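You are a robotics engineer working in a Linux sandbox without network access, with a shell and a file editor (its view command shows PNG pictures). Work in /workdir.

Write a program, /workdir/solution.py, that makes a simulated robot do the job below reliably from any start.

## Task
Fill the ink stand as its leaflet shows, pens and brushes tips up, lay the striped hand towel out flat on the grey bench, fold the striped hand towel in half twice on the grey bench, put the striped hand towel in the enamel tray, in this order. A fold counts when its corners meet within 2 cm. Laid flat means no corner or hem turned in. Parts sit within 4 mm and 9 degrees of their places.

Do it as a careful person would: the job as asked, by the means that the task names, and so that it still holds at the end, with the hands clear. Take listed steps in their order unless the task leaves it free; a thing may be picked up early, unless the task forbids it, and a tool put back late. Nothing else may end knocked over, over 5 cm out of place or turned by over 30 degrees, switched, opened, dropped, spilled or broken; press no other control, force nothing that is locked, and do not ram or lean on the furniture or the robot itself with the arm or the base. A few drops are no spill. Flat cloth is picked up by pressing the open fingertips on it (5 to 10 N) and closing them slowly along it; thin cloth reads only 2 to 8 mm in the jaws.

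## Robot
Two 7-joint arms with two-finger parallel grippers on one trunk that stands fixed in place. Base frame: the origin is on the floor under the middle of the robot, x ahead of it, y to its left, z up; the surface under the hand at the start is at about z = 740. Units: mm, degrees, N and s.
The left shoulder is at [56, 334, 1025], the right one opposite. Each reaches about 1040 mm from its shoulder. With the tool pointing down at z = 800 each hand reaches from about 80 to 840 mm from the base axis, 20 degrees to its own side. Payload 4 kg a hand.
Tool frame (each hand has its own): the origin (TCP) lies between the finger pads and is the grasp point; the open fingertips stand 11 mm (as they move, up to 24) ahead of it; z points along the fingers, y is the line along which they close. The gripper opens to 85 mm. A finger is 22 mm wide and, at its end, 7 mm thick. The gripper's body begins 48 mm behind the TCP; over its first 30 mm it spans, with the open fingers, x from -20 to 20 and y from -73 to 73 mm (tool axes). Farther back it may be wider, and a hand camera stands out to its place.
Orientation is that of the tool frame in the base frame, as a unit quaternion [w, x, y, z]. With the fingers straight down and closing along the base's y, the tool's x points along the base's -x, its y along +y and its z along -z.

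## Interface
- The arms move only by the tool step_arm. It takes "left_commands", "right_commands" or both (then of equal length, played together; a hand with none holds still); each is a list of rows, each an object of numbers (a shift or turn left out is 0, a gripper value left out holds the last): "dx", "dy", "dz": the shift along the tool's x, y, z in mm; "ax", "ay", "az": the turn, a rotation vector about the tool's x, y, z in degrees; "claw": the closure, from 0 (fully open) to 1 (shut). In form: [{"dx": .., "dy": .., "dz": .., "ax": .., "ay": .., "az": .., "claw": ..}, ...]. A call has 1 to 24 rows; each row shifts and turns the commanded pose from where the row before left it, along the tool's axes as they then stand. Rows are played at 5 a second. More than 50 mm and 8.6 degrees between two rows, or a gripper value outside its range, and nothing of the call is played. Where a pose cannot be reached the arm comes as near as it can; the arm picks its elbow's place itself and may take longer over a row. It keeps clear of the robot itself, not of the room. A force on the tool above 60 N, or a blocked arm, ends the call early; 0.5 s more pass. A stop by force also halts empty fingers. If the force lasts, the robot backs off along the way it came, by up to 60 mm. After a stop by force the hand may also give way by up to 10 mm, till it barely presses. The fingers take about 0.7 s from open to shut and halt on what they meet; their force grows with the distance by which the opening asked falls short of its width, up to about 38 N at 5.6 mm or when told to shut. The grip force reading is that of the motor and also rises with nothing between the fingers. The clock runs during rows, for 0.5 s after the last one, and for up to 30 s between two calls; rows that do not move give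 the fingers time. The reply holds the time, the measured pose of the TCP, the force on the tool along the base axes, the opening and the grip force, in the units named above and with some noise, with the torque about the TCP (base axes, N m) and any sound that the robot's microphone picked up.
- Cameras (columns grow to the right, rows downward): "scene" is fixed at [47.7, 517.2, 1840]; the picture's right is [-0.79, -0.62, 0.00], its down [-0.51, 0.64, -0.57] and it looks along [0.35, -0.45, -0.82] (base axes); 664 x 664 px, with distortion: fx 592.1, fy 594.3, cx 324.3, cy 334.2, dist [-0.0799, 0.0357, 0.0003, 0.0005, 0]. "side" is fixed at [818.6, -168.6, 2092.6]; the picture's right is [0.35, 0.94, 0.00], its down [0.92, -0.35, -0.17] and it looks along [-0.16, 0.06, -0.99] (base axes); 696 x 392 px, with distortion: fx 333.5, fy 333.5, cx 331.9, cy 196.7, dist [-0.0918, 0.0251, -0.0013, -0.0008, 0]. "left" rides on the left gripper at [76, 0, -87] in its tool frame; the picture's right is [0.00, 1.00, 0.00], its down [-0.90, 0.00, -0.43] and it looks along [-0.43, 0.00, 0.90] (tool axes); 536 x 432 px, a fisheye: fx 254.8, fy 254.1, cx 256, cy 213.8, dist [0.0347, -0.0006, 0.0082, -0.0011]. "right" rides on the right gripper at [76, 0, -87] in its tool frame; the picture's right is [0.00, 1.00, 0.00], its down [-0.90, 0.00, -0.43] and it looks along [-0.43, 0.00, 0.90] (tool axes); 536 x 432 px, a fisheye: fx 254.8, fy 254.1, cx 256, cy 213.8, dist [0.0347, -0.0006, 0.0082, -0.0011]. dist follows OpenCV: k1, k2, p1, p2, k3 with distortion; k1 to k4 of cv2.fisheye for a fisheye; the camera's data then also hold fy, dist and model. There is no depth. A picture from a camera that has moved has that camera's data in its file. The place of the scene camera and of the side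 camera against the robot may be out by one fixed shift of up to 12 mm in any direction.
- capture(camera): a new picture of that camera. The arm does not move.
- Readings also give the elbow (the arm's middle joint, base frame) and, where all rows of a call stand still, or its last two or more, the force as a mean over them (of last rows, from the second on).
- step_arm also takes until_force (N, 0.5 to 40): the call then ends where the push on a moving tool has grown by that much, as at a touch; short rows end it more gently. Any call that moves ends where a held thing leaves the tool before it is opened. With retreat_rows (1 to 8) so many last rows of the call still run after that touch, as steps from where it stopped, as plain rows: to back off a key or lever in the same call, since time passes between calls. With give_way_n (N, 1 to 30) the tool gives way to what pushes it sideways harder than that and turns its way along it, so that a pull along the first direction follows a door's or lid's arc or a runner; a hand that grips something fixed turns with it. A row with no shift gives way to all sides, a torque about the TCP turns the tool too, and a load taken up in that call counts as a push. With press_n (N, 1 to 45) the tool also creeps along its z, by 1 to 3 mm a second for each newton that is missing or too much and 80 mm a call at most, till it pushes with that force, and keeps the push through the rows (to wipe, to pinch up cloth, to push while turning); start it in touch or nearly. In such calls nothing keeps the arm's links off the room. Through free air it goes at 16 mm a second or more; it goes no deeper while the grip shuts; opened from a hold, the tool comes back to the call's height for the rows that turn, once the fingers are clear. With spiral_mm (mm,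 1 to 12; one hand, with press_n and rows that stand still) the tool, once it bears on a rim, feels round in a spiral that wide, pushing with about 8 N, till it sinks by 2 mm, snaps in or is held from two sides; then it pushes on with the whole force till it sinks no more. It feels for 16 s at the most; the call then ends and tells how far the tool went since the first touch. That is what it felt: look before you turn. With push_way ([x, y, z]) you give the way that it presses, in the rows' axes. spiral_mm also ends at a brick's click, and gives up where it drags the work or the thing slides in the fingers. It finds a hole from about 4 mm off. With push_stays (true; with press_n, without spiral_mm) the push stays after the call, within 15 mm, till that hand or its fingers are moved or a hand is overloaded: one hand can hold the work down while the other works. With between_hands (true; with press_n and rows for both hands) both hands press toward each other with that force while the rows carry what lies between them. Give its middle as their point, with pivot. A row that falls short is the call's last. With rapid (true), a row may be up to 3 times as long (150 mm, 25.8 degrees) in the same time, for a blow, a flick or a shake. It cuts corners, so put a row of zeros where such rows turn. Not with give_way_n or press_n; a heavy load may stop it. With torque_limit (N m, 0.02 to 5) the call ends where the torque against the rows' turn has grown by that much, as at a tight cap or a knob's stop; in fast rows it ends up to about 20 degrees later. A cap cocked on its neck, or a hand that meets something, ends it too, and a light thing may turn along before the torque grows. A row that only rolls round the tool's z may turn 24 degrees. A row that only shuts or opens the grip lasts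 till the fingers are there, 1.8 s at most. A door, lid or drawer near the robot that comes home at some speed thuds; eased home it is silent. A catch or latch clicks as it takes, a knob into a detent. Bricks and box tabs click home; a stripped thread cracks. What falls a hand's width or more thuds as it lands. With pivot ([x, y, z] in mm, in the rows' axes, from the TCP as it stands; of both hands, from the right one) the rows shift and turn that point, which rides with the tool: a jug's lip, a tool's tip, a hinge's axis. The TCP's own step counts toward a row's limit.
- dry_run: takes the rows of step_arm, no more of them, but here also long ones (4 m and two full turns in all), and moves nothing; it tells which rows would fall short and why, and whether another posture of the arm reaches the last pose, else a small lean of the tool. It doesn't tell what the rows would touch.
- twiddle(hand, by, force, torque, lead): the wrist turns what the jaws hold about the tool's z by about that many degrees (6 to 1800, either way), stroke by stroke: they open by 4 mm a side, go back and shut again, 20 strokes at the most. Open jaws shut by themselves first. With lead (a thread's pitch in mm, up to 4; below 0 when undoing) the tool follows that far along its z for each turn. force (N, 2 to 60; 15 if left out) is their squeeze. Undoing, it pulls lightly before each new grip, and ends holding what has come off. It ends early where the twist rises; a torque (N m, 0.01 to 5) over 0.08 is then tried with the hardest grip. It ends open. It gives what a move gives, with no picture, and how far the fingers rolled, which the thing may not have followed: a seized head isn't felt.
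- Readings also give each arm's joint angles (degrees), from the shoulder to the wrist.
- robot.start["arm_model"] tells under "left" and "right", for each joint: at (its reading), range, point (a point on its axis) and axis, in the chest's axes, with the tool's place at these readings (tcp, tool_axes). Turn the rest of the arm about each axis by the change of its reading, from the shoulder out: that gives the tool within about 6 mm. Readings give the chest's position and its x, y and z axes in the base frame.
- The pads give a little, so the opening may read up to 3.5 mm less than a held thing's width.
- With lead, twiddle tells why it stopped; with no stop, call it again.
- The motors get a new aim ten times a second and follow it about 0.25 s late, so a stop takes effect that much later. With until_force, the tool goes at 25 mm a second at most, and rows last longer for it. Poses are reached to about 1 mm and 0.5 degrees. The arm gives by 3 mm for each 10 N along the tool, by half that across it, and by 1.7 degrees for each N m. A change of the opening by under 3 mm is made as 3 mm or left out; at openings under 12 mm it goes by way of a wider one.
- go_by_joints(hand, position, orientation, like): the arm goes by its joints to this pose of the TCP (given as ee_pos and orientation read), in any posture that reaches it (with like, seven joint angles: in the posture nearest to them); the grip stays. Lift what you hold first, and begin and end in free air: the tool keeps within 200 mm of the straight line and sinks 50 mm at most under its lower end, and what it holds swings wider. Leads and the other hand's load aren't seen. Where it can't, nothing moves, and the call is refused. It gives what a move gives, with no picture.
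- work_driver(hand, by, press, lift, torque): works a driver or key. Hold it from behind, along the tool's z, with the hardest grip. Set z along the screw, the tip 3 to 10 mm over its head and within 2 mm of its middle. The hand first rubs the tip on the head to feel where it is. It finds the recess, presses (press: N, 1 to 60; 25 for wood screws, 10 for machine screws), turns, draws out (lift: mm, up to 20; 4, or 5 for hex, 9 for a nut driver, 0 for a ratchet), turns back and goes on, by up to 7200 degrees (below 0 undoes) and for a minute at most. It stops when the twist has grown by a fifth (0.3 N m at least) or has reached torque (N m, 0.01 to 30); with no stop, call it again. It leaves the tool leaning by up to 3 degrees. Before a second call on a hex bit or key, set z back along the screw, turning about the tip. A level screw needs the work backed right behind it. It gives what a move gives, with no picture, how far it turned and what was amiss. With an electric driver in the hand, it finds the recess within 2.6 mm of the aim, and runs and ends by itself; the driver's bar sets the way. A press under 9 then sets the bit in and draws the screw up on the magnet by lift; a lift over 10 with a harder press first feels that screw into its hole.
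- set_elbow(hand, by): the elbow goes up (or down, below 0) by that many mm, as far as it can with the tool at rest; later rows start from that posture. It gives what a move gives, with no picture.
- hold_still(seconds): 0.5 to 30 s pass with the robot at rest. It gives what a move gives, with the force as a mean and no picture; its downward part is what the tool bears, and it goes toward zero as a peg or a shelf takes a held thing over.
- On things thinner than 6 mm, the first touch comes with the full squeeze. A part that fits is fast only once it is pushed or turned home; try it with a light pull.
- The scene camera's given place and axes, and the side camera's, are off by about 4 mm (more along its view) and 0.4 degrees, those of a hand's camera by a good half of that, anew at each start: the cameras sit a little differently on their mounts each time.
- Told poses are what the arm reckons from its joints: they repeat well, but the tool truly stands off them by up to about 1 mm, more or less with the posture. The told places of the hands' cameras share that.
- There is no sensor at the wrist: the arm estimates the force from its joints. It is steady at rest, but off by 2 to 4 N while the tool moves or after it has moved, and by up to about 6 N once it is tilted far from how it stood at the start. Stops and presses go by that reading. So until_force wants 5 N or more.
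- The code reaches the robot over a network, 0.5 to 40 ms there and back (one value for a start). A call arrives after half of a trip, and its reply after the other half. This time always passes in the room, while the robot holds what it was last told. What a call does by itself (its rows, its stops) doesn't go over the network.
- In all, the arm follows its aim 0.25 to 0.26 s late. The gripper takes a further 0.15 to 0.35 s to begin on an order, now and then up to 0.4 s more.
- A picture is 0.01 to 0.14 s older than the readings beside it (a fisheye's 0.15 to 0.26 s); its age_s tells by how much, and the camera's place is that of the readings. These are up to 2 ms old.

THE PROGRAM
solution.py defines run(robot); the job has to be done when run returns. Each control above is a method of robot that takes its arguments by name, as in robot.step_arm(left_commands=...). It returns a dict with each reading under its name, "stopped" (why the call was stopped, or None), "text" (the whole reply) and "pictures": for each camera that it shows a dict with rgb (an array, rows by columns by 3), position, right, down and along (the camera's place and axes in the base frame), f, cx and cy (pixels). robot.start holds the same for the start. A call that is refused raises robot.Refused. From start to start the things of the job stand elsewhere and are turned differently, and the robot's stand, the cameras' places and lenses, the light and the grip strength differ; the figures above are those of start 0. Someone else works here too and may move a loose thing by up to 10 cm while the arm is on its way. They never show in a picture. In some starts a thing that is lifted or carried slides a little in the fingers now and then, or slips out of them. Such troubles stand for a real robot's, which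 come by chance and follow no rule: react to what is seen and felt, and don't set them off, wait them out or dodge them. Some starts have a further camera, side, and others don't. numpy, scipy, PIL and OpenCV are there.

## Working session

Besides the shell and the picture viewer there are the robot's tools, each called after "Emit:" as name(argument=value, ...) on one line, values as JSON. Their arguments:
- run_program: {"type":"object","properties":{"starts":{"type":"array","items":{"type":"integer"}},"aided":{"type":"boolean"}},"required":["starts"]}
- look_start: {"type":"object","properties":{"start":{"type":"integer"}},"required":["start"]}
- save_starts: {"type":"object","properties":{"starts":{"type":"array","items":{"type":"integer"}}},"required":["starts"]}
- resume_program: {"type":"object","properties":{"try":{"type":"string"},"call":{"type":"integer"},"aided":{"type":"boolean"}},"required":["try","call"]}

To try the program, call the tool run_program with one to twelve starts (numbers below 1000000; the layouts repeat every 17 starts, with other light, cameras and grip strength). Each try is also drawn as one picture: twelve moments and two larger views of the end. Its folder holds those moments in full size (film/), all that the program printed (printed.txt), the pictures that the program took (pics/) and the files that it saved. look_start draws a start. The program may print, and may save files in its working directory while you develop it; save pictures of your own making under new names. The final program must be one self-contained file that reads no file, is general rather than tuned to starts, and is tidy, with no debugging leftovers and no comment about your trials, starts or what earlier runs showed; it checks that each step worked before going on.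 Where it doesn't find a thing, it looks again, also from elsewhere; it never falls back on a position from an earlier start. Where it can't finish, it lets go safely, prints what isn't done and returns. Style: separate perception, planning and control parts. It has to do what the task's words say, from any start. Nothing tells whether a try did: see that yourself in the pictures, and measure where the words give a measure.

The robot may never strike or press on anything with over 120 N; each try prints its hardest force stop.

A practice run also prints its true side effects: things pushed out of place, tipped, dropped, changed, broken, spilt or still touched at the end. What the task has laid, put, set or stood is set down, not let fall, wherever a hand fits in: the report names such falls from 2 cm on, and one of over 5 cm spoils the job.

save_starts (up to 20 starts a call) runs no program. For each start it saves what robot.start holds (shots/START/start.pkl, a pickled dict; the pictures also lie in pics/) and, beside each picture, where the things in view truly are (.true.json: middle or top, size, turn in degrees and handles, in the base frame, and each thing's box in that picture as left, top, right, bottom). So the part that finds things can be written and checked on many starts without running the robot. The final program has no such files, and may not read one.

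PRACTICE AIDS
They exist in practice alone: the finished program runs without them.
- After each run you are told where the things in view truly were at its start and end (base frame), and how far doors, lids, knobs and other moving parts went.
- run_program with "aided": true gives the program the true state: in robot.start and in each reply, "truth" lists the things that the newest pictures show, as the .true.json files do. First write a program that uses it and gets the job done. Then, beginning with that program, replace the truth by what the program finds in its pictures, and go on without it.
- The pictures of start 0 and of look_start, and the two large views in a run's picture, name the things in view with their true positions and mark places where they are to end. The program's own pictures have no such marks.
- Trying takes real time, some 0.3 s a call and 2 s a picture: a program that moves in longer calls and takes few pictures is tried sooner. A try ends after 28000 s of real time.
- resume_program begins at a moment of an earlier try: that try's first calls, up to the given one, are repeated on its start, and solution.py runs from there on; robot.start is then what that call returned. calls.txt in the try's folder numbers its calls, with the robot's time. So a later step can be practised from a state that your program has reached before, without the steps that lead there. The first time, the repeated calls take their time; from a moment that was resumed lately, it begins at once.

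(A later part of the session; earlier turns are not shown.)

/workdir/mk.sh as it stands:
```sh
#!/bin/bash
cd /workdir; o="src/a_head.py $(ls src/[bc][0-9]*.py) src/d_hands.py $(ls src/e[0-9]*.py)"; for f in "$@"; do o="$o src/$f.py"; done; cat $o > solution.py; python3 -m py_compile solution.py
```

```bash
cd /workdir; for s in 11 28; do echo == $s; grep -A12 'CRASH' runs/023_start$s/log.txt | cut -c1-260;  grep '^\*' runs/023_start$s/log.txt | grep -v strain | cut -c1-230; done; for s in 45 12 29 46 15 32 49 63; do tail -n 3 runs/023_start$s/log.txt | cut -c1-200; done
```

```text
== 11
* CRASH Traceback (most recent call last):
  File "solution.py", line 2439, in run
    flat=Spreader(work).run(); log('* FLAT')
  File "solution.py", line 2151, in run
    self.work_from_one_corner(cloth, corners)
    ~~~~~~~~~~~~~~~~~~~~~~~~~^^^^^^^^^^^^^^^^
  File "solution.py", line 2202, in work_from_one_corner
    elif not self.stretch_and_lay():
             ~~~~~~~~~~~~~~~~~~~~^^
  File "solution.py", line 2233, in stretch_and_lay
    span = self.stretch()
  File "solution.py", line 2225, in stretch
    if all(map(work.holding, HANDS)) and work.carry(lambda hold: [hang_pose(hold, place, span - 35.0)]) and work.shake([50.0, 0.0, 35.0]):
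* place [ 341.  -103.7  740. ] 0.0 194.0
* #16 t27 inspect right area 0.27 S0.83 h5 f30 c0:3 C0.63 h15 f46 FALSE C0.40 h15 f26 FALSE | open 0.26 top 81 z [ 2  1 81  1]
* #21 t39 took {'right': (2.1, (30.0, 1.0))} r->c0:15 | open 0.26 top 72 z [15  1 72  1]
* #22 t43 raised | open 0.13 top 466 z [462 130  49 234]
* #22 t43 shaken | open 0.13 top 466 z [462 130  49 234]
* #29 t57 inspect left area 0.45 C1.00 h0 f78 c2:2 C0.60 h14 f74 FALSE C0.41 h14 f36 FALSE | open 0.47 top 65 z [65  1  1  1]
* #35 t72 took {'left': (2.5, (78.0, -1.0))} l->c2:21 | open 0.44 top 65 z [65  1  1  1]
* #38 t79 stretched 427.1 | open 0.17 top 296 z [290 139 267 114]
* CRASH Traceback (most recent call last):
== 28
* CRASH Traceback (most recent call last):
  File "solution.py", line 2439, in run
    flat=Spreader(work).run(); log('* FLAT')
  File "solution.py", line 2151, in run
    self.work_from_one_corner(cloth, corners)
    ~~~~~~~~~~~~~~~~~~~~~~~~~^^^^^^^^^^^^^^^^
  File "solution.py", line 2191, in work_from_one_corner
    if SHAKE and not work.shake([0.0, 35.0, 45.0]):
                     ~~~~~~~~~~^^^^^^^^^^^^^^^^^^^
  File "solution.py", line 2102, in shake
    return self.carry(lambda hold: [aim[hold.hand].shifted(np.multiply(swing, share)) for share in (1, -1, 1, -1, 1, -1, 0, 0)], 140.0, rapid=True)
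           ~~~~~~~~~~^^^^^^^^^^^^^^^^^^^^^^^^^^^^^^^^^^^^^^^^^^^^^^^^^^^^^^^^^^^^^^^^^^^^^^^^^^^^^^^^^^^^^^^^^^^^^^^^^^^^^^^^^^^^^^^^^^^^^^^^^^^^^^
  File "solution.py", line 2096, in carry
* place [ 347. -101.  740.] 2.0 200.0
* #18 t32 inspect right area 0.26 S0.84 h3 f30 c0:3 C0.62 h13 f36 FALSE | open 0.26 top 81 z [ 2  1 81  1]
* #23 t44 took {'right': (1.7, (30.0, 1.0))} r->c0:26 | open 0.26 top 73 z [11  1 73  2]
* #24 t49 raised | open 0.12 top 487 z [461 200 120 280]
* CRASH Traceback (most recent call last):
    result = getattr(arr, method)(*args, **kwds)
numpy._core._exceptions._UFuncOutputCastingError: Cannot cast ufunc 'multiply' output from dtype('float64') to dtype('bool') with casting rule 'same_kind'

    result = getattr(arr, method)(*args, **kwds)
numpy._core._exceptions._UFuncOutputCastingError: Cannot cast ufunc 'multiply' output from dtype('float64') to dtype('bool') with casting rule 'same_kind'

    result = getattr(arr, method)(*args, **kwds)
numpy._core._exceptions._UFuncOutputCastingError: Cannot cast ufunc 'multiply' output from dtype('float64') to dtype('bool') with casting rule 'same_kind'

    result = getattr(arr, method)(*args, **kwds)
numpy._core._exceptions._UFuncOutputCastingError: Cannot cast ufunc 'multiply' output from dtype('float64') to dtype('bool') with casting rule 'same_kind'

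    result = getattr(arr, method)(*args, **kwds)
numpy._core._exceptions._UFuncOutputCastingError: Cannot cast ufunc 'multiply' output from dtype('float64') to dtype('bool') with casting rule 'same_kind'

    result = getattr(arr, method)(*args, **kwds)
numpy._core._exceptions._UFuncOutputCastingError: Cannot cast ufunc 'multiply' output from dtype('float64') to dtype('bool') with casting rule 'same_kind'

    result = getattr(arr, method)(*args, **kwds)
numpy._core._exceptions._UFuncOutputCastingError: Cannot cast ufunc 'multiply' output from dtype('float64') to dtype('bool') with casting rule 'same_kind'

    result = getattr(arr, method)(*args, **kwds)
numpy._core._exceptions._UFuncOutputCastingError: Cannot cast ufunc 'multiply' output from dtype('float64') to dtype('bool') with casting rule 'same_kind'
```

```bash
cd /workdir; tail -n 28 runs/023_start28/log.txt | cut -c1-200; cat src/c0_arm.py
```

```text
  File "solution.py", line 2151, in run
    self.work_from_one_corner(cloth, corners)
    ~~~~~~~~~~~~~~~~~~~~~~~~~^^^^^^^^^^^^^^^^
  File "solution.py", line 2191, in work_from_one_corner
    if SHAKE and not work.shake([0.0, 35.0, 45.0]):
                     ~~~~~~~~~~^^^^^^^^^^^^^^^^^^^
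  File "solution.py", line 2102, in shake
    return self.carry(lambda hold: [aim[hold.hand].shifted(np.multiply(swing, share)) for share in (1, -1, 1, -1, 1, -1, 0, 0)], 140.0, rapid=True)
           ~~~~~~~~~~^^^^^^^^^^^^^^^^^^^^^^^^^^^^^^^^^^^^^^^^^^^^^^^^^^^^^^^^^^^^^^^^^^^^^^^^^^^^^^^^^^^^^^^^^^^^^^^^^^^^^^^^^^^^^^^^^^^^^^^^^^^^^^
  File "solution.py", line 2096, in carry
    stopped = self.hands.follow({hand: route_for(hold) for hand, hold in self.holds.items()}, step=step, **options)
  File "solution.py", line 1637, in follow
    return self.play(paths, None if opening is None else [opening] * length, **options)
           ~~~~~~~~~^^^^^^^^^^^^^^^^^^^^^^^^^^^^^^^^^^^^^^^^^^^^^^^^^^^^^^^^^^^^^^^^^^^
  File "solution.py", line 1615, in play
    self.reading = self.robot.step_arm(**commands, **options)
                   ~~~~~~~~~~~~~~~~~~~^^^^^^^^^^^^^^^^^^^^^^^
  File "solution.py", line 2354, in step_arm
    opt = {a: (np.round(b, 2).tolist()) for a, b in k.items() if not a.endswith('_commands')}
               ~~~~~~~~^^^^^^
    return _wrapfunc(a, 'round', decimals=decimals, out=out)
    return _wrapit(obj, method, *args, **kwds)
    result = getattr(arr, method)(*args, **kwds)
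numpy._core._exceptions._UFuncOutputCastingError: Cannot cast ufunc 'multiply' output from dtype('float64') to dtype('bool') with casting rule 'same_kind'

# --------------------------------------------------------------------------------------
# Planning: the arms' paths and postures
# --------------------------------------------------------------------------------------

UPPER_ARM, FOREARM, HAND_LENGTH = 421.0, 314.0, 309.0


def shoulder(hand):
    return np.array([60.0, 335.0 * SIDE[hand], 1025.0])


def wrist_roll(hand, pose):
    """How far the camera is turned from the way the arm points."""
    pointing = heading(pose.point - pose.axes[:, 2] * HAND_LENGTH - shoulder(hand))
    return abs(facing_and_lean(hand, pose.axes)[0] - pointing)


def reachable(hand, pose, roll=125.0):
    """Whether the arm holds this tool pose with its elbow up and its joints off their ends."""
    span = pose.point - pose.axes[:, 2] * HAND_LENGTH - shoulder(hand)
    length = np.linalg.norm(span)
    if not 262.0 < length < 715.0:
        return False
    bend = np.arccos((length ** 2 + FOREARM ** 2 - UPPER_ARM ** 2) / (2 * length * FOREARM))
    forearm = unit(span) * np.cos(bend) - unit(UP - unit(span) * unit(span)[2]) * np.sin(bend)
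    return angle_between(forearm, pose.axes[:, 2]) < 110.0 and wrist_roll(hand, pose) < roll


def line_of(hand, start, end, rows):
    """Tool poses on the way from one to another, with the roll kept inside the wrist's range."""
    first, last = facing_and_lean(hand, start.axes), facing_and_lean(hand, end.axes)
    poses = []
    for share in np.arange(1, rows + 1) / rows:
        angles = first + (last - first) * share
        poses.append(Pose(start.point + (end.point - start.point) * share, tool_axes(angles[0], angles[1:])))
    return poses


def rows_needed(hand, start, end, step):
    change = facing_and_lean(hand, end.axes) - facing_and_lean(hand, start.axes)
    swing = np.hypot(abs(change[0]) + 0.5 * np.linalg.norm(change[1:]), np.linalg.norm(change[1:]))
    return int(max(1, np.ceil(np.linalg.norm(end.point - start.point) / step), np.ceil(swing / 8.0)))


def path_through(hand, poses, step=45.0):
    """One pose per row, from the first of these poses through the others."""
    return [pose for start, end in zip(poses, poses[1:]) for pose in line_of(hand, start, end, rows_needed(hand, start, end, step))]


class Arm:
    """An arm's kinematics. The robot follows rows with the least joint motion, so its elbow drifts."""

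    def __init__(self, start, hand):
        model = start["arm_model"][hand]
        chest = Pose(np.array(start["chest position"], float), np.array(start["chest axes"], float).T)
        self.side, self.told, self.limits = SIDE[hand], np.array(model["at"], float), np.array(model["range"], float)
        self.points, self.axes = chest.place(model["point"]), np.array(model["axis"], float) @ chest.axes.T
        self.tool = Pose(chest.place(model["tcp"]), chest.axes @ np.array(model["tool_axes"], float).T)

    def links(self, joints):
        """The tool's pose, and a point on each joint's axis with its direction."""
        frame, points, axes = Pose(np.zeros(3), np.eye(3)), [], []
        for point, axis, swing in zip(self.points, self.axes, turn(self.axes * (joints - self.told)[:, None])):
            points.append(frame.place(point))
            axes.append(frame.axes @ axis)
            frame = Pose(frame.place(point - swing @ point), frame.axes @ swing)
        return Pose(frame.place(self.tool.point), frame.axes @ self.tool.axes), np.array(points), np.array(axes)

    def followed(self, joints, goal):
        """The joints after a short move of the tool to `goal`."""
        for _ in range(3):
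            tool, points, axes = self.links(joints)
            jacobian = np.vstack([np.cross(axes, tool.point - points).T / 1000.0, axes.T])
            miss = np.r_[(goal.point - tool.point) / 1000.0, Rotation.from_matrix(goal.axes @ tool.axes.T).as_rotvec()]
            joints = joints + np.degrees(jacobian.T @ np.linalg.solve(jacobian @ jacobian.T + 1e-4 * np.eye(6), miss))
        return joints

    def swing_axes(self, span):
        """Across the line from shoulder to wrist: the way up, and the way outward."""
        top = unit(UP - unit(span) * unit(span)[2])
        return np.array([top, self.side * np.cross(top, unit(span))])

    def posture(self, pose, swivel, wrist_sign):
        """The joints for a tool pose, with the elbow swung outward by `swivel` and the wrist bent one way or the other."""
        span = pose.point - pose.axes[:, 2] * HAND_LENGTH - self.points[1]
        cos = np.clip((UPPER_ARM ** 2 + span @ span - FOREARM ** 2) / (2 * UPPER_ARM * np.linalg.norm(span)), -1.0, 1.0)
        upper = unit(span) * cos + way(swivel) @ self.swing_axes(span) * np.sqrt(1.0 - cos ** 2)
        wanted = [UP, upper, span - upper * UPPER_ARM, pose.axes[:, 2], pose.axes[:, 0]]
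        joints = np.zeros(7)
        joints[1::2] = np.array([angle_between(*wanted[index:index + 2]) for index in range(3)]) * [1.0, 1.0, wrist_sign]
        for index in range(4):
            tool, points, axes = self.links(joints)
            now, goal, axis = (points[3] - points[1], points[5] - points[3], tool.axes[:, 2], tool.axes[:, 0])[index], wanted[index + 1], axes[2 * index]
            joints[2 * index] = heading([now @ goal - (now @ axis) * (goal @ axis), np.cross(now, goal) @ axis])
        return self.followed(joints, pose)

    def strain(self, joints, path, wall):
        """How near a path comes to the joints' ends, the wall or a straight wrist. Under 0 it is easy, from 10 on it would fail."""
        worst = -10.0
        for pose in path:
            joints = self.followed(joints, pose)
            tool, points, _ = self.links(joints)
            swivel = heading(self.swing_axes(points[5] - points[1]) @ (points[3] - points[1]))
            slack = np.minimum(joints - self.limits[:, 0], self.limits[:, 1] - joints) * [0.4, 1.0, 0.4, 2.0, 0.4, 2.0, 0.4]
            worst = max(worst, 11.0 - slack.min(), 0.25 * (wall + 125.0 - points[3, 1]), 0.25 * (abs(swivel - 15.0) - 38.0),
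                        0.5 * (16.0 - abs(joints[5])), 3.0 * np.linalg.norm(tool.point - pose.point) - 10.0)
            if worst > 40.0:
                break
        return float(worst)

    def best_posture(self, joints, path, wall):
        """The posture at the first pose of a path from which it goes best, and its strain; nearer to `joints` is better."""
        postures = [self.posture(path[0], swivel, sign) for swivel in (20.0, 5.0, 35.0, -12.0, 48.0) for sign in (1.0, -1.0)]
        postures = [posture for posture in postures if abs(posture[4]) < 140.0] or postures
        strains = [self.strain(posture, path, wall) for posture in postures]
        best = np.argmin([max(strain, -3.0) + 0.02 * abs(posture - joints).max() + 0.1 * index
                          for index, (strain, posture) in enumerate(zip(strains, postures))])
        return postures[best], strains[best]
```

```bash
cd /workdir; sed -i 's/opt = {a: (np.round(b, 2).tolist())/opt = {a: (np.round(np.asarray(b, float), 2).tolist())/' src/z_log.py; ./mk.sh z_log y4; cat src/c1_plan.py
```

```text
# --------------------------------------------------------------------------------------
# Planning: clearance and grips
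# --------------------------------------------------------------------------------------

def hand_points(opening):
    """Points on the outside of a hand and its camera, in the tool frame."""
    half, tip = opening / 2, FINGER_REACH - 13.0 * (opening / 85.0) ** 3
    finger = np.vstack([box_points((-11, half, tip - 38), (11, half + 7, tip), 3),
                        box_points((-15, half, tip - 62), (15, half + 26, tip - 42), 3),
                        box_points((-20, 10, -78), (20, 50 + half * 0.55, -52), 3)])
    body = [ring_points(radius, z, 10) for radius, z in ((39, -85), (40, -110), (44, -140), (46, -180), (46, -230), (50, -300))]
    return np.vstack([finger, finger * [1, -1, 1], *body, CAMERA_MOUNT + box_points((-21, -21, -26), (21, 21, 14), 3)])


class Relief:
    """A height map of all that the hands have to keep clear of; before the first survey, a cautious guess."""

    CELL = 4.0

    def __init__(self, scene, without=None, towel=True):
        self.plan = plan = Plan([], (60.0, -1000.0), (1150.0, 760.0), BENCH_Z, self.CELL)
        if scene is None:
            self.heights, self.wall = BENCH_Z + np.where(plan.xy[..., 0] < 640.0, 190.0, 290.0), -650.0
            return
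        bench = scene.resample(scene.bench, plan)
        known = np.zeros(bench.shape, bool)
        heights = np.full(bench.shape, BENCH_Z, np.float32)

        def add(mask, top):
            heights[mask] = np.maximum(heights, top)[mask]
            known[grown(mask, 14 / self.CELL)] = True

        if scene.board is not None:
            add(plan.inside(footprint(scene.board, scene.board_size)), BOARD_TOP)
        if scene.tray is not None:
            floor = plan.inside(footprint(scene.tray, TRAY_SIZE - 30.0))
            add(floor, TRAY_FLOOR)
            add(plan.inside(footprint(scene.tray, TRAY_SIZE + 6.0)) & ~floor, TRAY_TOP)
        if scene.stand is not None:
            add(plan.inside(footprint(scene.stand, STAND_SIZE + 4.0)), STAND_TOP)
            for part in scene.seated - {without}:
                seat = scene.seat_of(part)
                if part.shape is BOTTLE:
                    add(plan.inside(footprint(seat, (32.0, 32.0))), SEAT_Z + 39.0)
                add(plan.near(seat.point, {BOTTLE: 12.0, POT: 19.0, PEN: 10.0}[part.shape]), SEAT_Z + part.shape.height)
        for part, spots in scene.spots.items():
            if part.shape is not PEN and spots and part not in scene.seated:
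                add(plan.near(spots[0], 27.0), BENCH_Z if part is without else scene.floor_under(spots[0]) + part.shape.height)
        if scene.towel is not None:
            cloth = scene.resample(scene.towel, plan)
            rise = np.minimum(85.0, 15.0 + 2.0 * self.CELL * ndimage.distance_transform_edt(cloth))
            add(cloth, BENCH_Z + rise * towel)
        if scene.leaflet is not None:
            local = scene.leaflet.local(np.dstack([plan.xy, heights]))
            add((local[..., 0] > -5.0) & (local[..., 0] < 280.0) & (np.abs(local[..., 1]) < 225.0), BENCH_Z + np.minimum(2.05 * (local[..., 0] + 5.0), 275.0))
        add(opened(shrunk(bench, 3) & scene.resample(scene.plan.seen & ~scene.bare, plan) & ~known, 2), BENCH_Z + 50.0)
        self.wall = float(plan.xy[bench][:, 1].min())
        heights[plan.xy[..., 1] < self.wall + 30.0] = 2000.0
        self.heights = heights
        free = bench & (heights < BENCH_Z + 1.0) & scene.resample(scene.plan.seen, plan)
        self.room = (ndimage.distance_transform_edt(free) * self.CELL).astype(np.float32)

    def clearance(self, pose, points):
        """The least height of these tool points above what lies under them."""
        world = pose.place(points)
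        cells = np.clip(np.round((world[:, :2] - self.plan.low) / self.CELL).astype(int), 0, np.array(self.heights.shape) - 1)
        return float((world[:, 2] - self.heights[cells[:, 0], cells[:, 1]]).min())

    def free_places(self, room, cost, count=150):
        """Bare places of the bench with so much room around them, the cheapest first."""
        places, rooms = self.plan.xy[::4, ::4].reshape(-1, 2), self.room[::4, ::4].ravel()
        places, rooms = places[rooms >= room], rooms[rooms >= room]
        return places[np.argsort(cost(places, rooms))][:count]


def crossing_level(hand, start, goal, relief, points):
    """The height at which a hand can go straight from above one pose to above another."""
    across = path_through(hand, [start.at_height(BENCH_Z), start.at_height(BENCH_Z), goal.at_height(BENCH_Z)], 8.0)
    return BENCH_Z + 22.0 - min(relief.clearance(pose, points) for pose in across)


def swing_route(hand, arm, joints, start, goals, level, relief, points):
    """A way by the joints from above `start` to above the first goal, into the posture that suits all goals best."""
    for higher in (0.0, 30.0, 65.0, 110.0, 170.0):
        leaving, arrival = (pose.at_height(max(pose.point[2], level + higher)) for pose in (start, goals[0]))
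        first = joints
        for pose in path_through(hand, [start, leaving]):
            first = arm.followed(first, pose)
        last, strain = arm.best_posture(first, [arrival] + path_through(hand, [arrival, *goals]), relief.wall)
        swing = [arm.links(first + (last - first) * share)[0] for share in np.linspace(0.0, 1.0, 30)]
        if min(relief.clearance(pose, points) for pose in swing) > 20.0:
            return leaving, arrival, last, strain
    return None


def camera_above(hand, point, height, facing, tilt=0.0):
    """The tool pose that puts its camera this high over a point, the wrist leaning away from the camera by `tilt`."""
    axes = tool_axes(facing, -tilt * way(facing))
    return Pose(at(point, BENCH_Z + height) - axes @ CAMERA_MOUNT, axes)


def viewpoint(hand, relief, point, height, facing=None, tilts=(0.0, 15.0, -12.0, 28.0), load=None):
    """A tool pose that is in reach and clear of things, with the camera over a point; None if there is none."""
    points = hand_points(85.0) if load is None else np.vstack([hand_points(20.0), load])
    if facing is None:
        facing = heading(at(point, 0.0) - shoulder(hand))
    for higher in (0.0, 50.0, 100.0, 160.0):
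        for turned in (0.0, 40.0, -40.0, 80.0, -80.0, 115.0, -115.0):
            for tilt in tilts:
                pose = camera_above(hand, point, height + higher, facing + turned, tilt)
                if reachable(hand, pose) and relief.clearance(pose, points) > 20.0:
                    return pose
    return None


@dataclass
class Grip:
    """A hand's hold on a part: the tool's frame in the part's frame."""
    hand: str
    part: Part
    tool: Pose
    opening: float

    def tool_for(self, frame):
        return Pose(frame.place(self.tool.point), frame.axes @ self.tool.axes)

    def part_in(self, tool):
        axes = tool.axes @ self.tool.axes.T
        return Pose(tool.point - axes @ self.tool.point, axes)

    @property
    def load(self):
        return self.tool.local(np.vstack([*self.part.shape.pieces, UP * self.part.shape.height]))


def on_its_side(frame):
    """The same axis as `frame`, rolled so that x points down and y is level."""
    axis = frame.axes[:, 2]
    level = unit(np.cross(UP, axis))
    return Pose(frame.point, np.array([np.cross(level, axis), level, axis]).T)


def standing_grips(hand, part):
    """From above, on the upper part of the body."""
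    return [Grip(hand, part, Pose(UP * 47.0, tool_axes(facing)), part.shape.width + 22.0)
            for facing in range(0, 360, 90 if part.shape is BOTTLE else 15)]


def lying_grips(hand, part, frame, floor, slanted):
    """Across a lying part. A slanted grip comes from the side of its top, so that the hand can then stand it up."""
    grips = []
    for angle, flip in ((40.0, 1.0),) if slanted else ((90.0, 1.0), (90.0, -1.0)):
        cos, sin = way(angle)
        along = {(PEN, True): 62.0, (PEN, False): 60.0, (BOTTLE, True): 37.0, (BOTTLE, False): 20.0, (POT, True): 38.0, (POT, False): 26.0}[part.shape, slanted]
        axes = np.array([[-cos * flip, 0.0, -sin * flip], [0.0, flip, 0.0], [sin, 0.0, -cos]]).T
        lowest = -(frame.axes @ axes @ box_points((-11, 0, 0), (11, 0, FINGER_REACH)).T)[2].min()
        above = max(8.0, floor + 1.5 + lowest - frame.place(UP * (along - 11.0 * slanted))[2])
        grips.append(Grip(hand, part, Pose(np.array([-above, 0.0, along]), axes), part.shape.width + (16.0 if part.shape is PEN else 22.0)))
    return grips


def best_grip(grips, frame, relief, least=-1.0):
    """Of the grips in reach, the one with the most room for the hand and the least roll of the wrist."""
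    scored = []
    for grip in grips:
        tool = grip.tool_for(frame)
        if reachable(grip.hand, tool):
            rooms = [relief.clearance(tool, hand_points(grip.opening + more)) for more in (0.0, 14.0)]
            if rooms[0] > least:
                scored.append((min(rooms[0], 5.0) + 0.3 * min(rooms[1], 5.0) - 0.03 * wrist_roll(grip.hand, tool), grip))
    return max(scored, key=lambda entry: entry[0])[1] if scored else None


def resting_place(grip, relief, near, floor_lying, lying, avoid=()):
    """Where the held part can be set down so that the right hand can take it on from there."""
    part, hand = grip.part, grip.hand

    def cost(places, rooms):
        return 0.25 * np.linalg.norm(places - near[:2], axis=1) - np.minimum(rooms, 90.0)

    for place in relief.free_places(45.0, cost, 400):
        if any(distance(place, spot) < 60.0 for spot in avoid) or not 330.0 < distance(place, shoulder("right")) < 640.0:
            continue
        if lying:
            frames = [lying_frame(place - way(angle) * part.shape.height / 2, floor_lying, angle) for angle in (-90, -60, -120, -30, -150, 0, 180)]
        else:
            frames = [level_frame(place, BENCH_Z, angle) for angle in range(0, 360, 30)]
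            frames.sort(key=lambda frame: wrist_roll(hand, grip.tool_for(frame)))
        for frame in frames:
            tool = grip.tool_for(frame)
            if not reachable(hand, tool, 115.0):
                continue
            points = np.vstack([hand_points(grip.opening), grip.load])
            own_low = tool.place(points)[:, 2].min() - BENCH_Z
            if relief.clearance(tool, points) < min(own_low, 10.0) - 0.5:
                continue
            if not lying or best_grip(lying_grips("right", part, frame, BENCH_Z, True), frame, relief) is not None:
                return frame
    return None


def seating_frame(grip, scene, relief, opening):
    """The part's frame in its seat, turned so that the hand has room. A pen's flats go square to the stand."""
    part = grip.part
    base = facing_and_lean(grip.hand, grip.tool_for(level_frame((0.0, 0.0), 0.0, 0.0)).axes)[0]
    if part.shape is PEN:
        facings = (-60.0, -120.0, -90.0, -75.0, -105.0) if opening > 12.1 else (-90.0, -75.0, -105.0, -60.0)
    else:
        facings = (0.0, 90.0, -90.0)
    frames = [scene.seat_of(part, facing - base) for facing in facings]
    body = hand_points(grip.opening)
    body = body[body[:, 2] < -30.0]
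    frames = [frame for frame in frames if reachable(grip.hand, grip.tool_for(frame), 135.0)]
    return max(frames, key=lambda frame: min(8.0, relief.clearance(grip.tool_for(frame), body)), default=None)


def towel_in_the_way(scene):
    """Whether the towel lies on the stand or against a part that is still to be seated."""
    if scene.towel is None:
        return False
    plan, reach = scene.plan, np.zeros_like(scene.towel)
    if scene.stand is None:
        return True
    reach |= plan.inside(footprint(scene.stand, STAND_SIZE + 8.0))
    for part, spots in scene.spots.items():
        if part.shape is not PEN and part not in scene.seated:
            if not spots:
                return True
            reach |= plan.near(spots[0], 40.0)
    return plan.area(reach & scene.towel) > 60.0


def towel_handles(scene):
    """Points well inside the heap, away from the stand and the parts, to lift it by."""
    plan, cloth = scene.plan, scene.towel.copy()
    if scene.stand is not None:
        cloth &= ~plan.inside(footprint(scene.stand, STAND_SIZE + 50.0))
    for spots in scene.spots.values():
        if spots:
            cloth &= ~plan.near(spots[0], 45.0)
    depth, handles = ndimage.distance_transform_edt(cloth), []
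    while depth.max() > 0 and len(handles) < 4:
        handles.append(plan.xy.reshape(-1, 2)[depth.argmax()])
        depth[plan.near(handles[-1], 45.0)] = 0
    return handles


def towel_siding(scene):
    """A bare place for the heap while the stand is filled, and the way in which it has the most room."""
    relief = Relief(scene, towel=False)
    taken = relief.room == 0
    if scene.stand is not None:
        lane = level_frame(scene.stand.place([25.0, -150.0, 0.0]), BENCH_Z, scene.stand.yaw)
        taken |= relief.plan.inside(footprint(lane, (90.0, 110.0)))
    room = ndimage.distance_transform_edt(~taken) * relief.CELL
    places = relief.plan.xy
    span = np.linalg.norm(places - shoulder("right")[:2], axis=-1)
    score = np.where((span > 290.0) & (span < 640.0), np.minimum(room, 130.0) - 0.04 * span, -1000.0)
    place = places.reshape(-1, 2)[score.argmax()]
    angle = max(range(0, 180, 15), key=lambda angle: relief.plan.values(room, place + np.outer([-60.0, 60.0], way(angle))).min())
    return place, way(angle)
```

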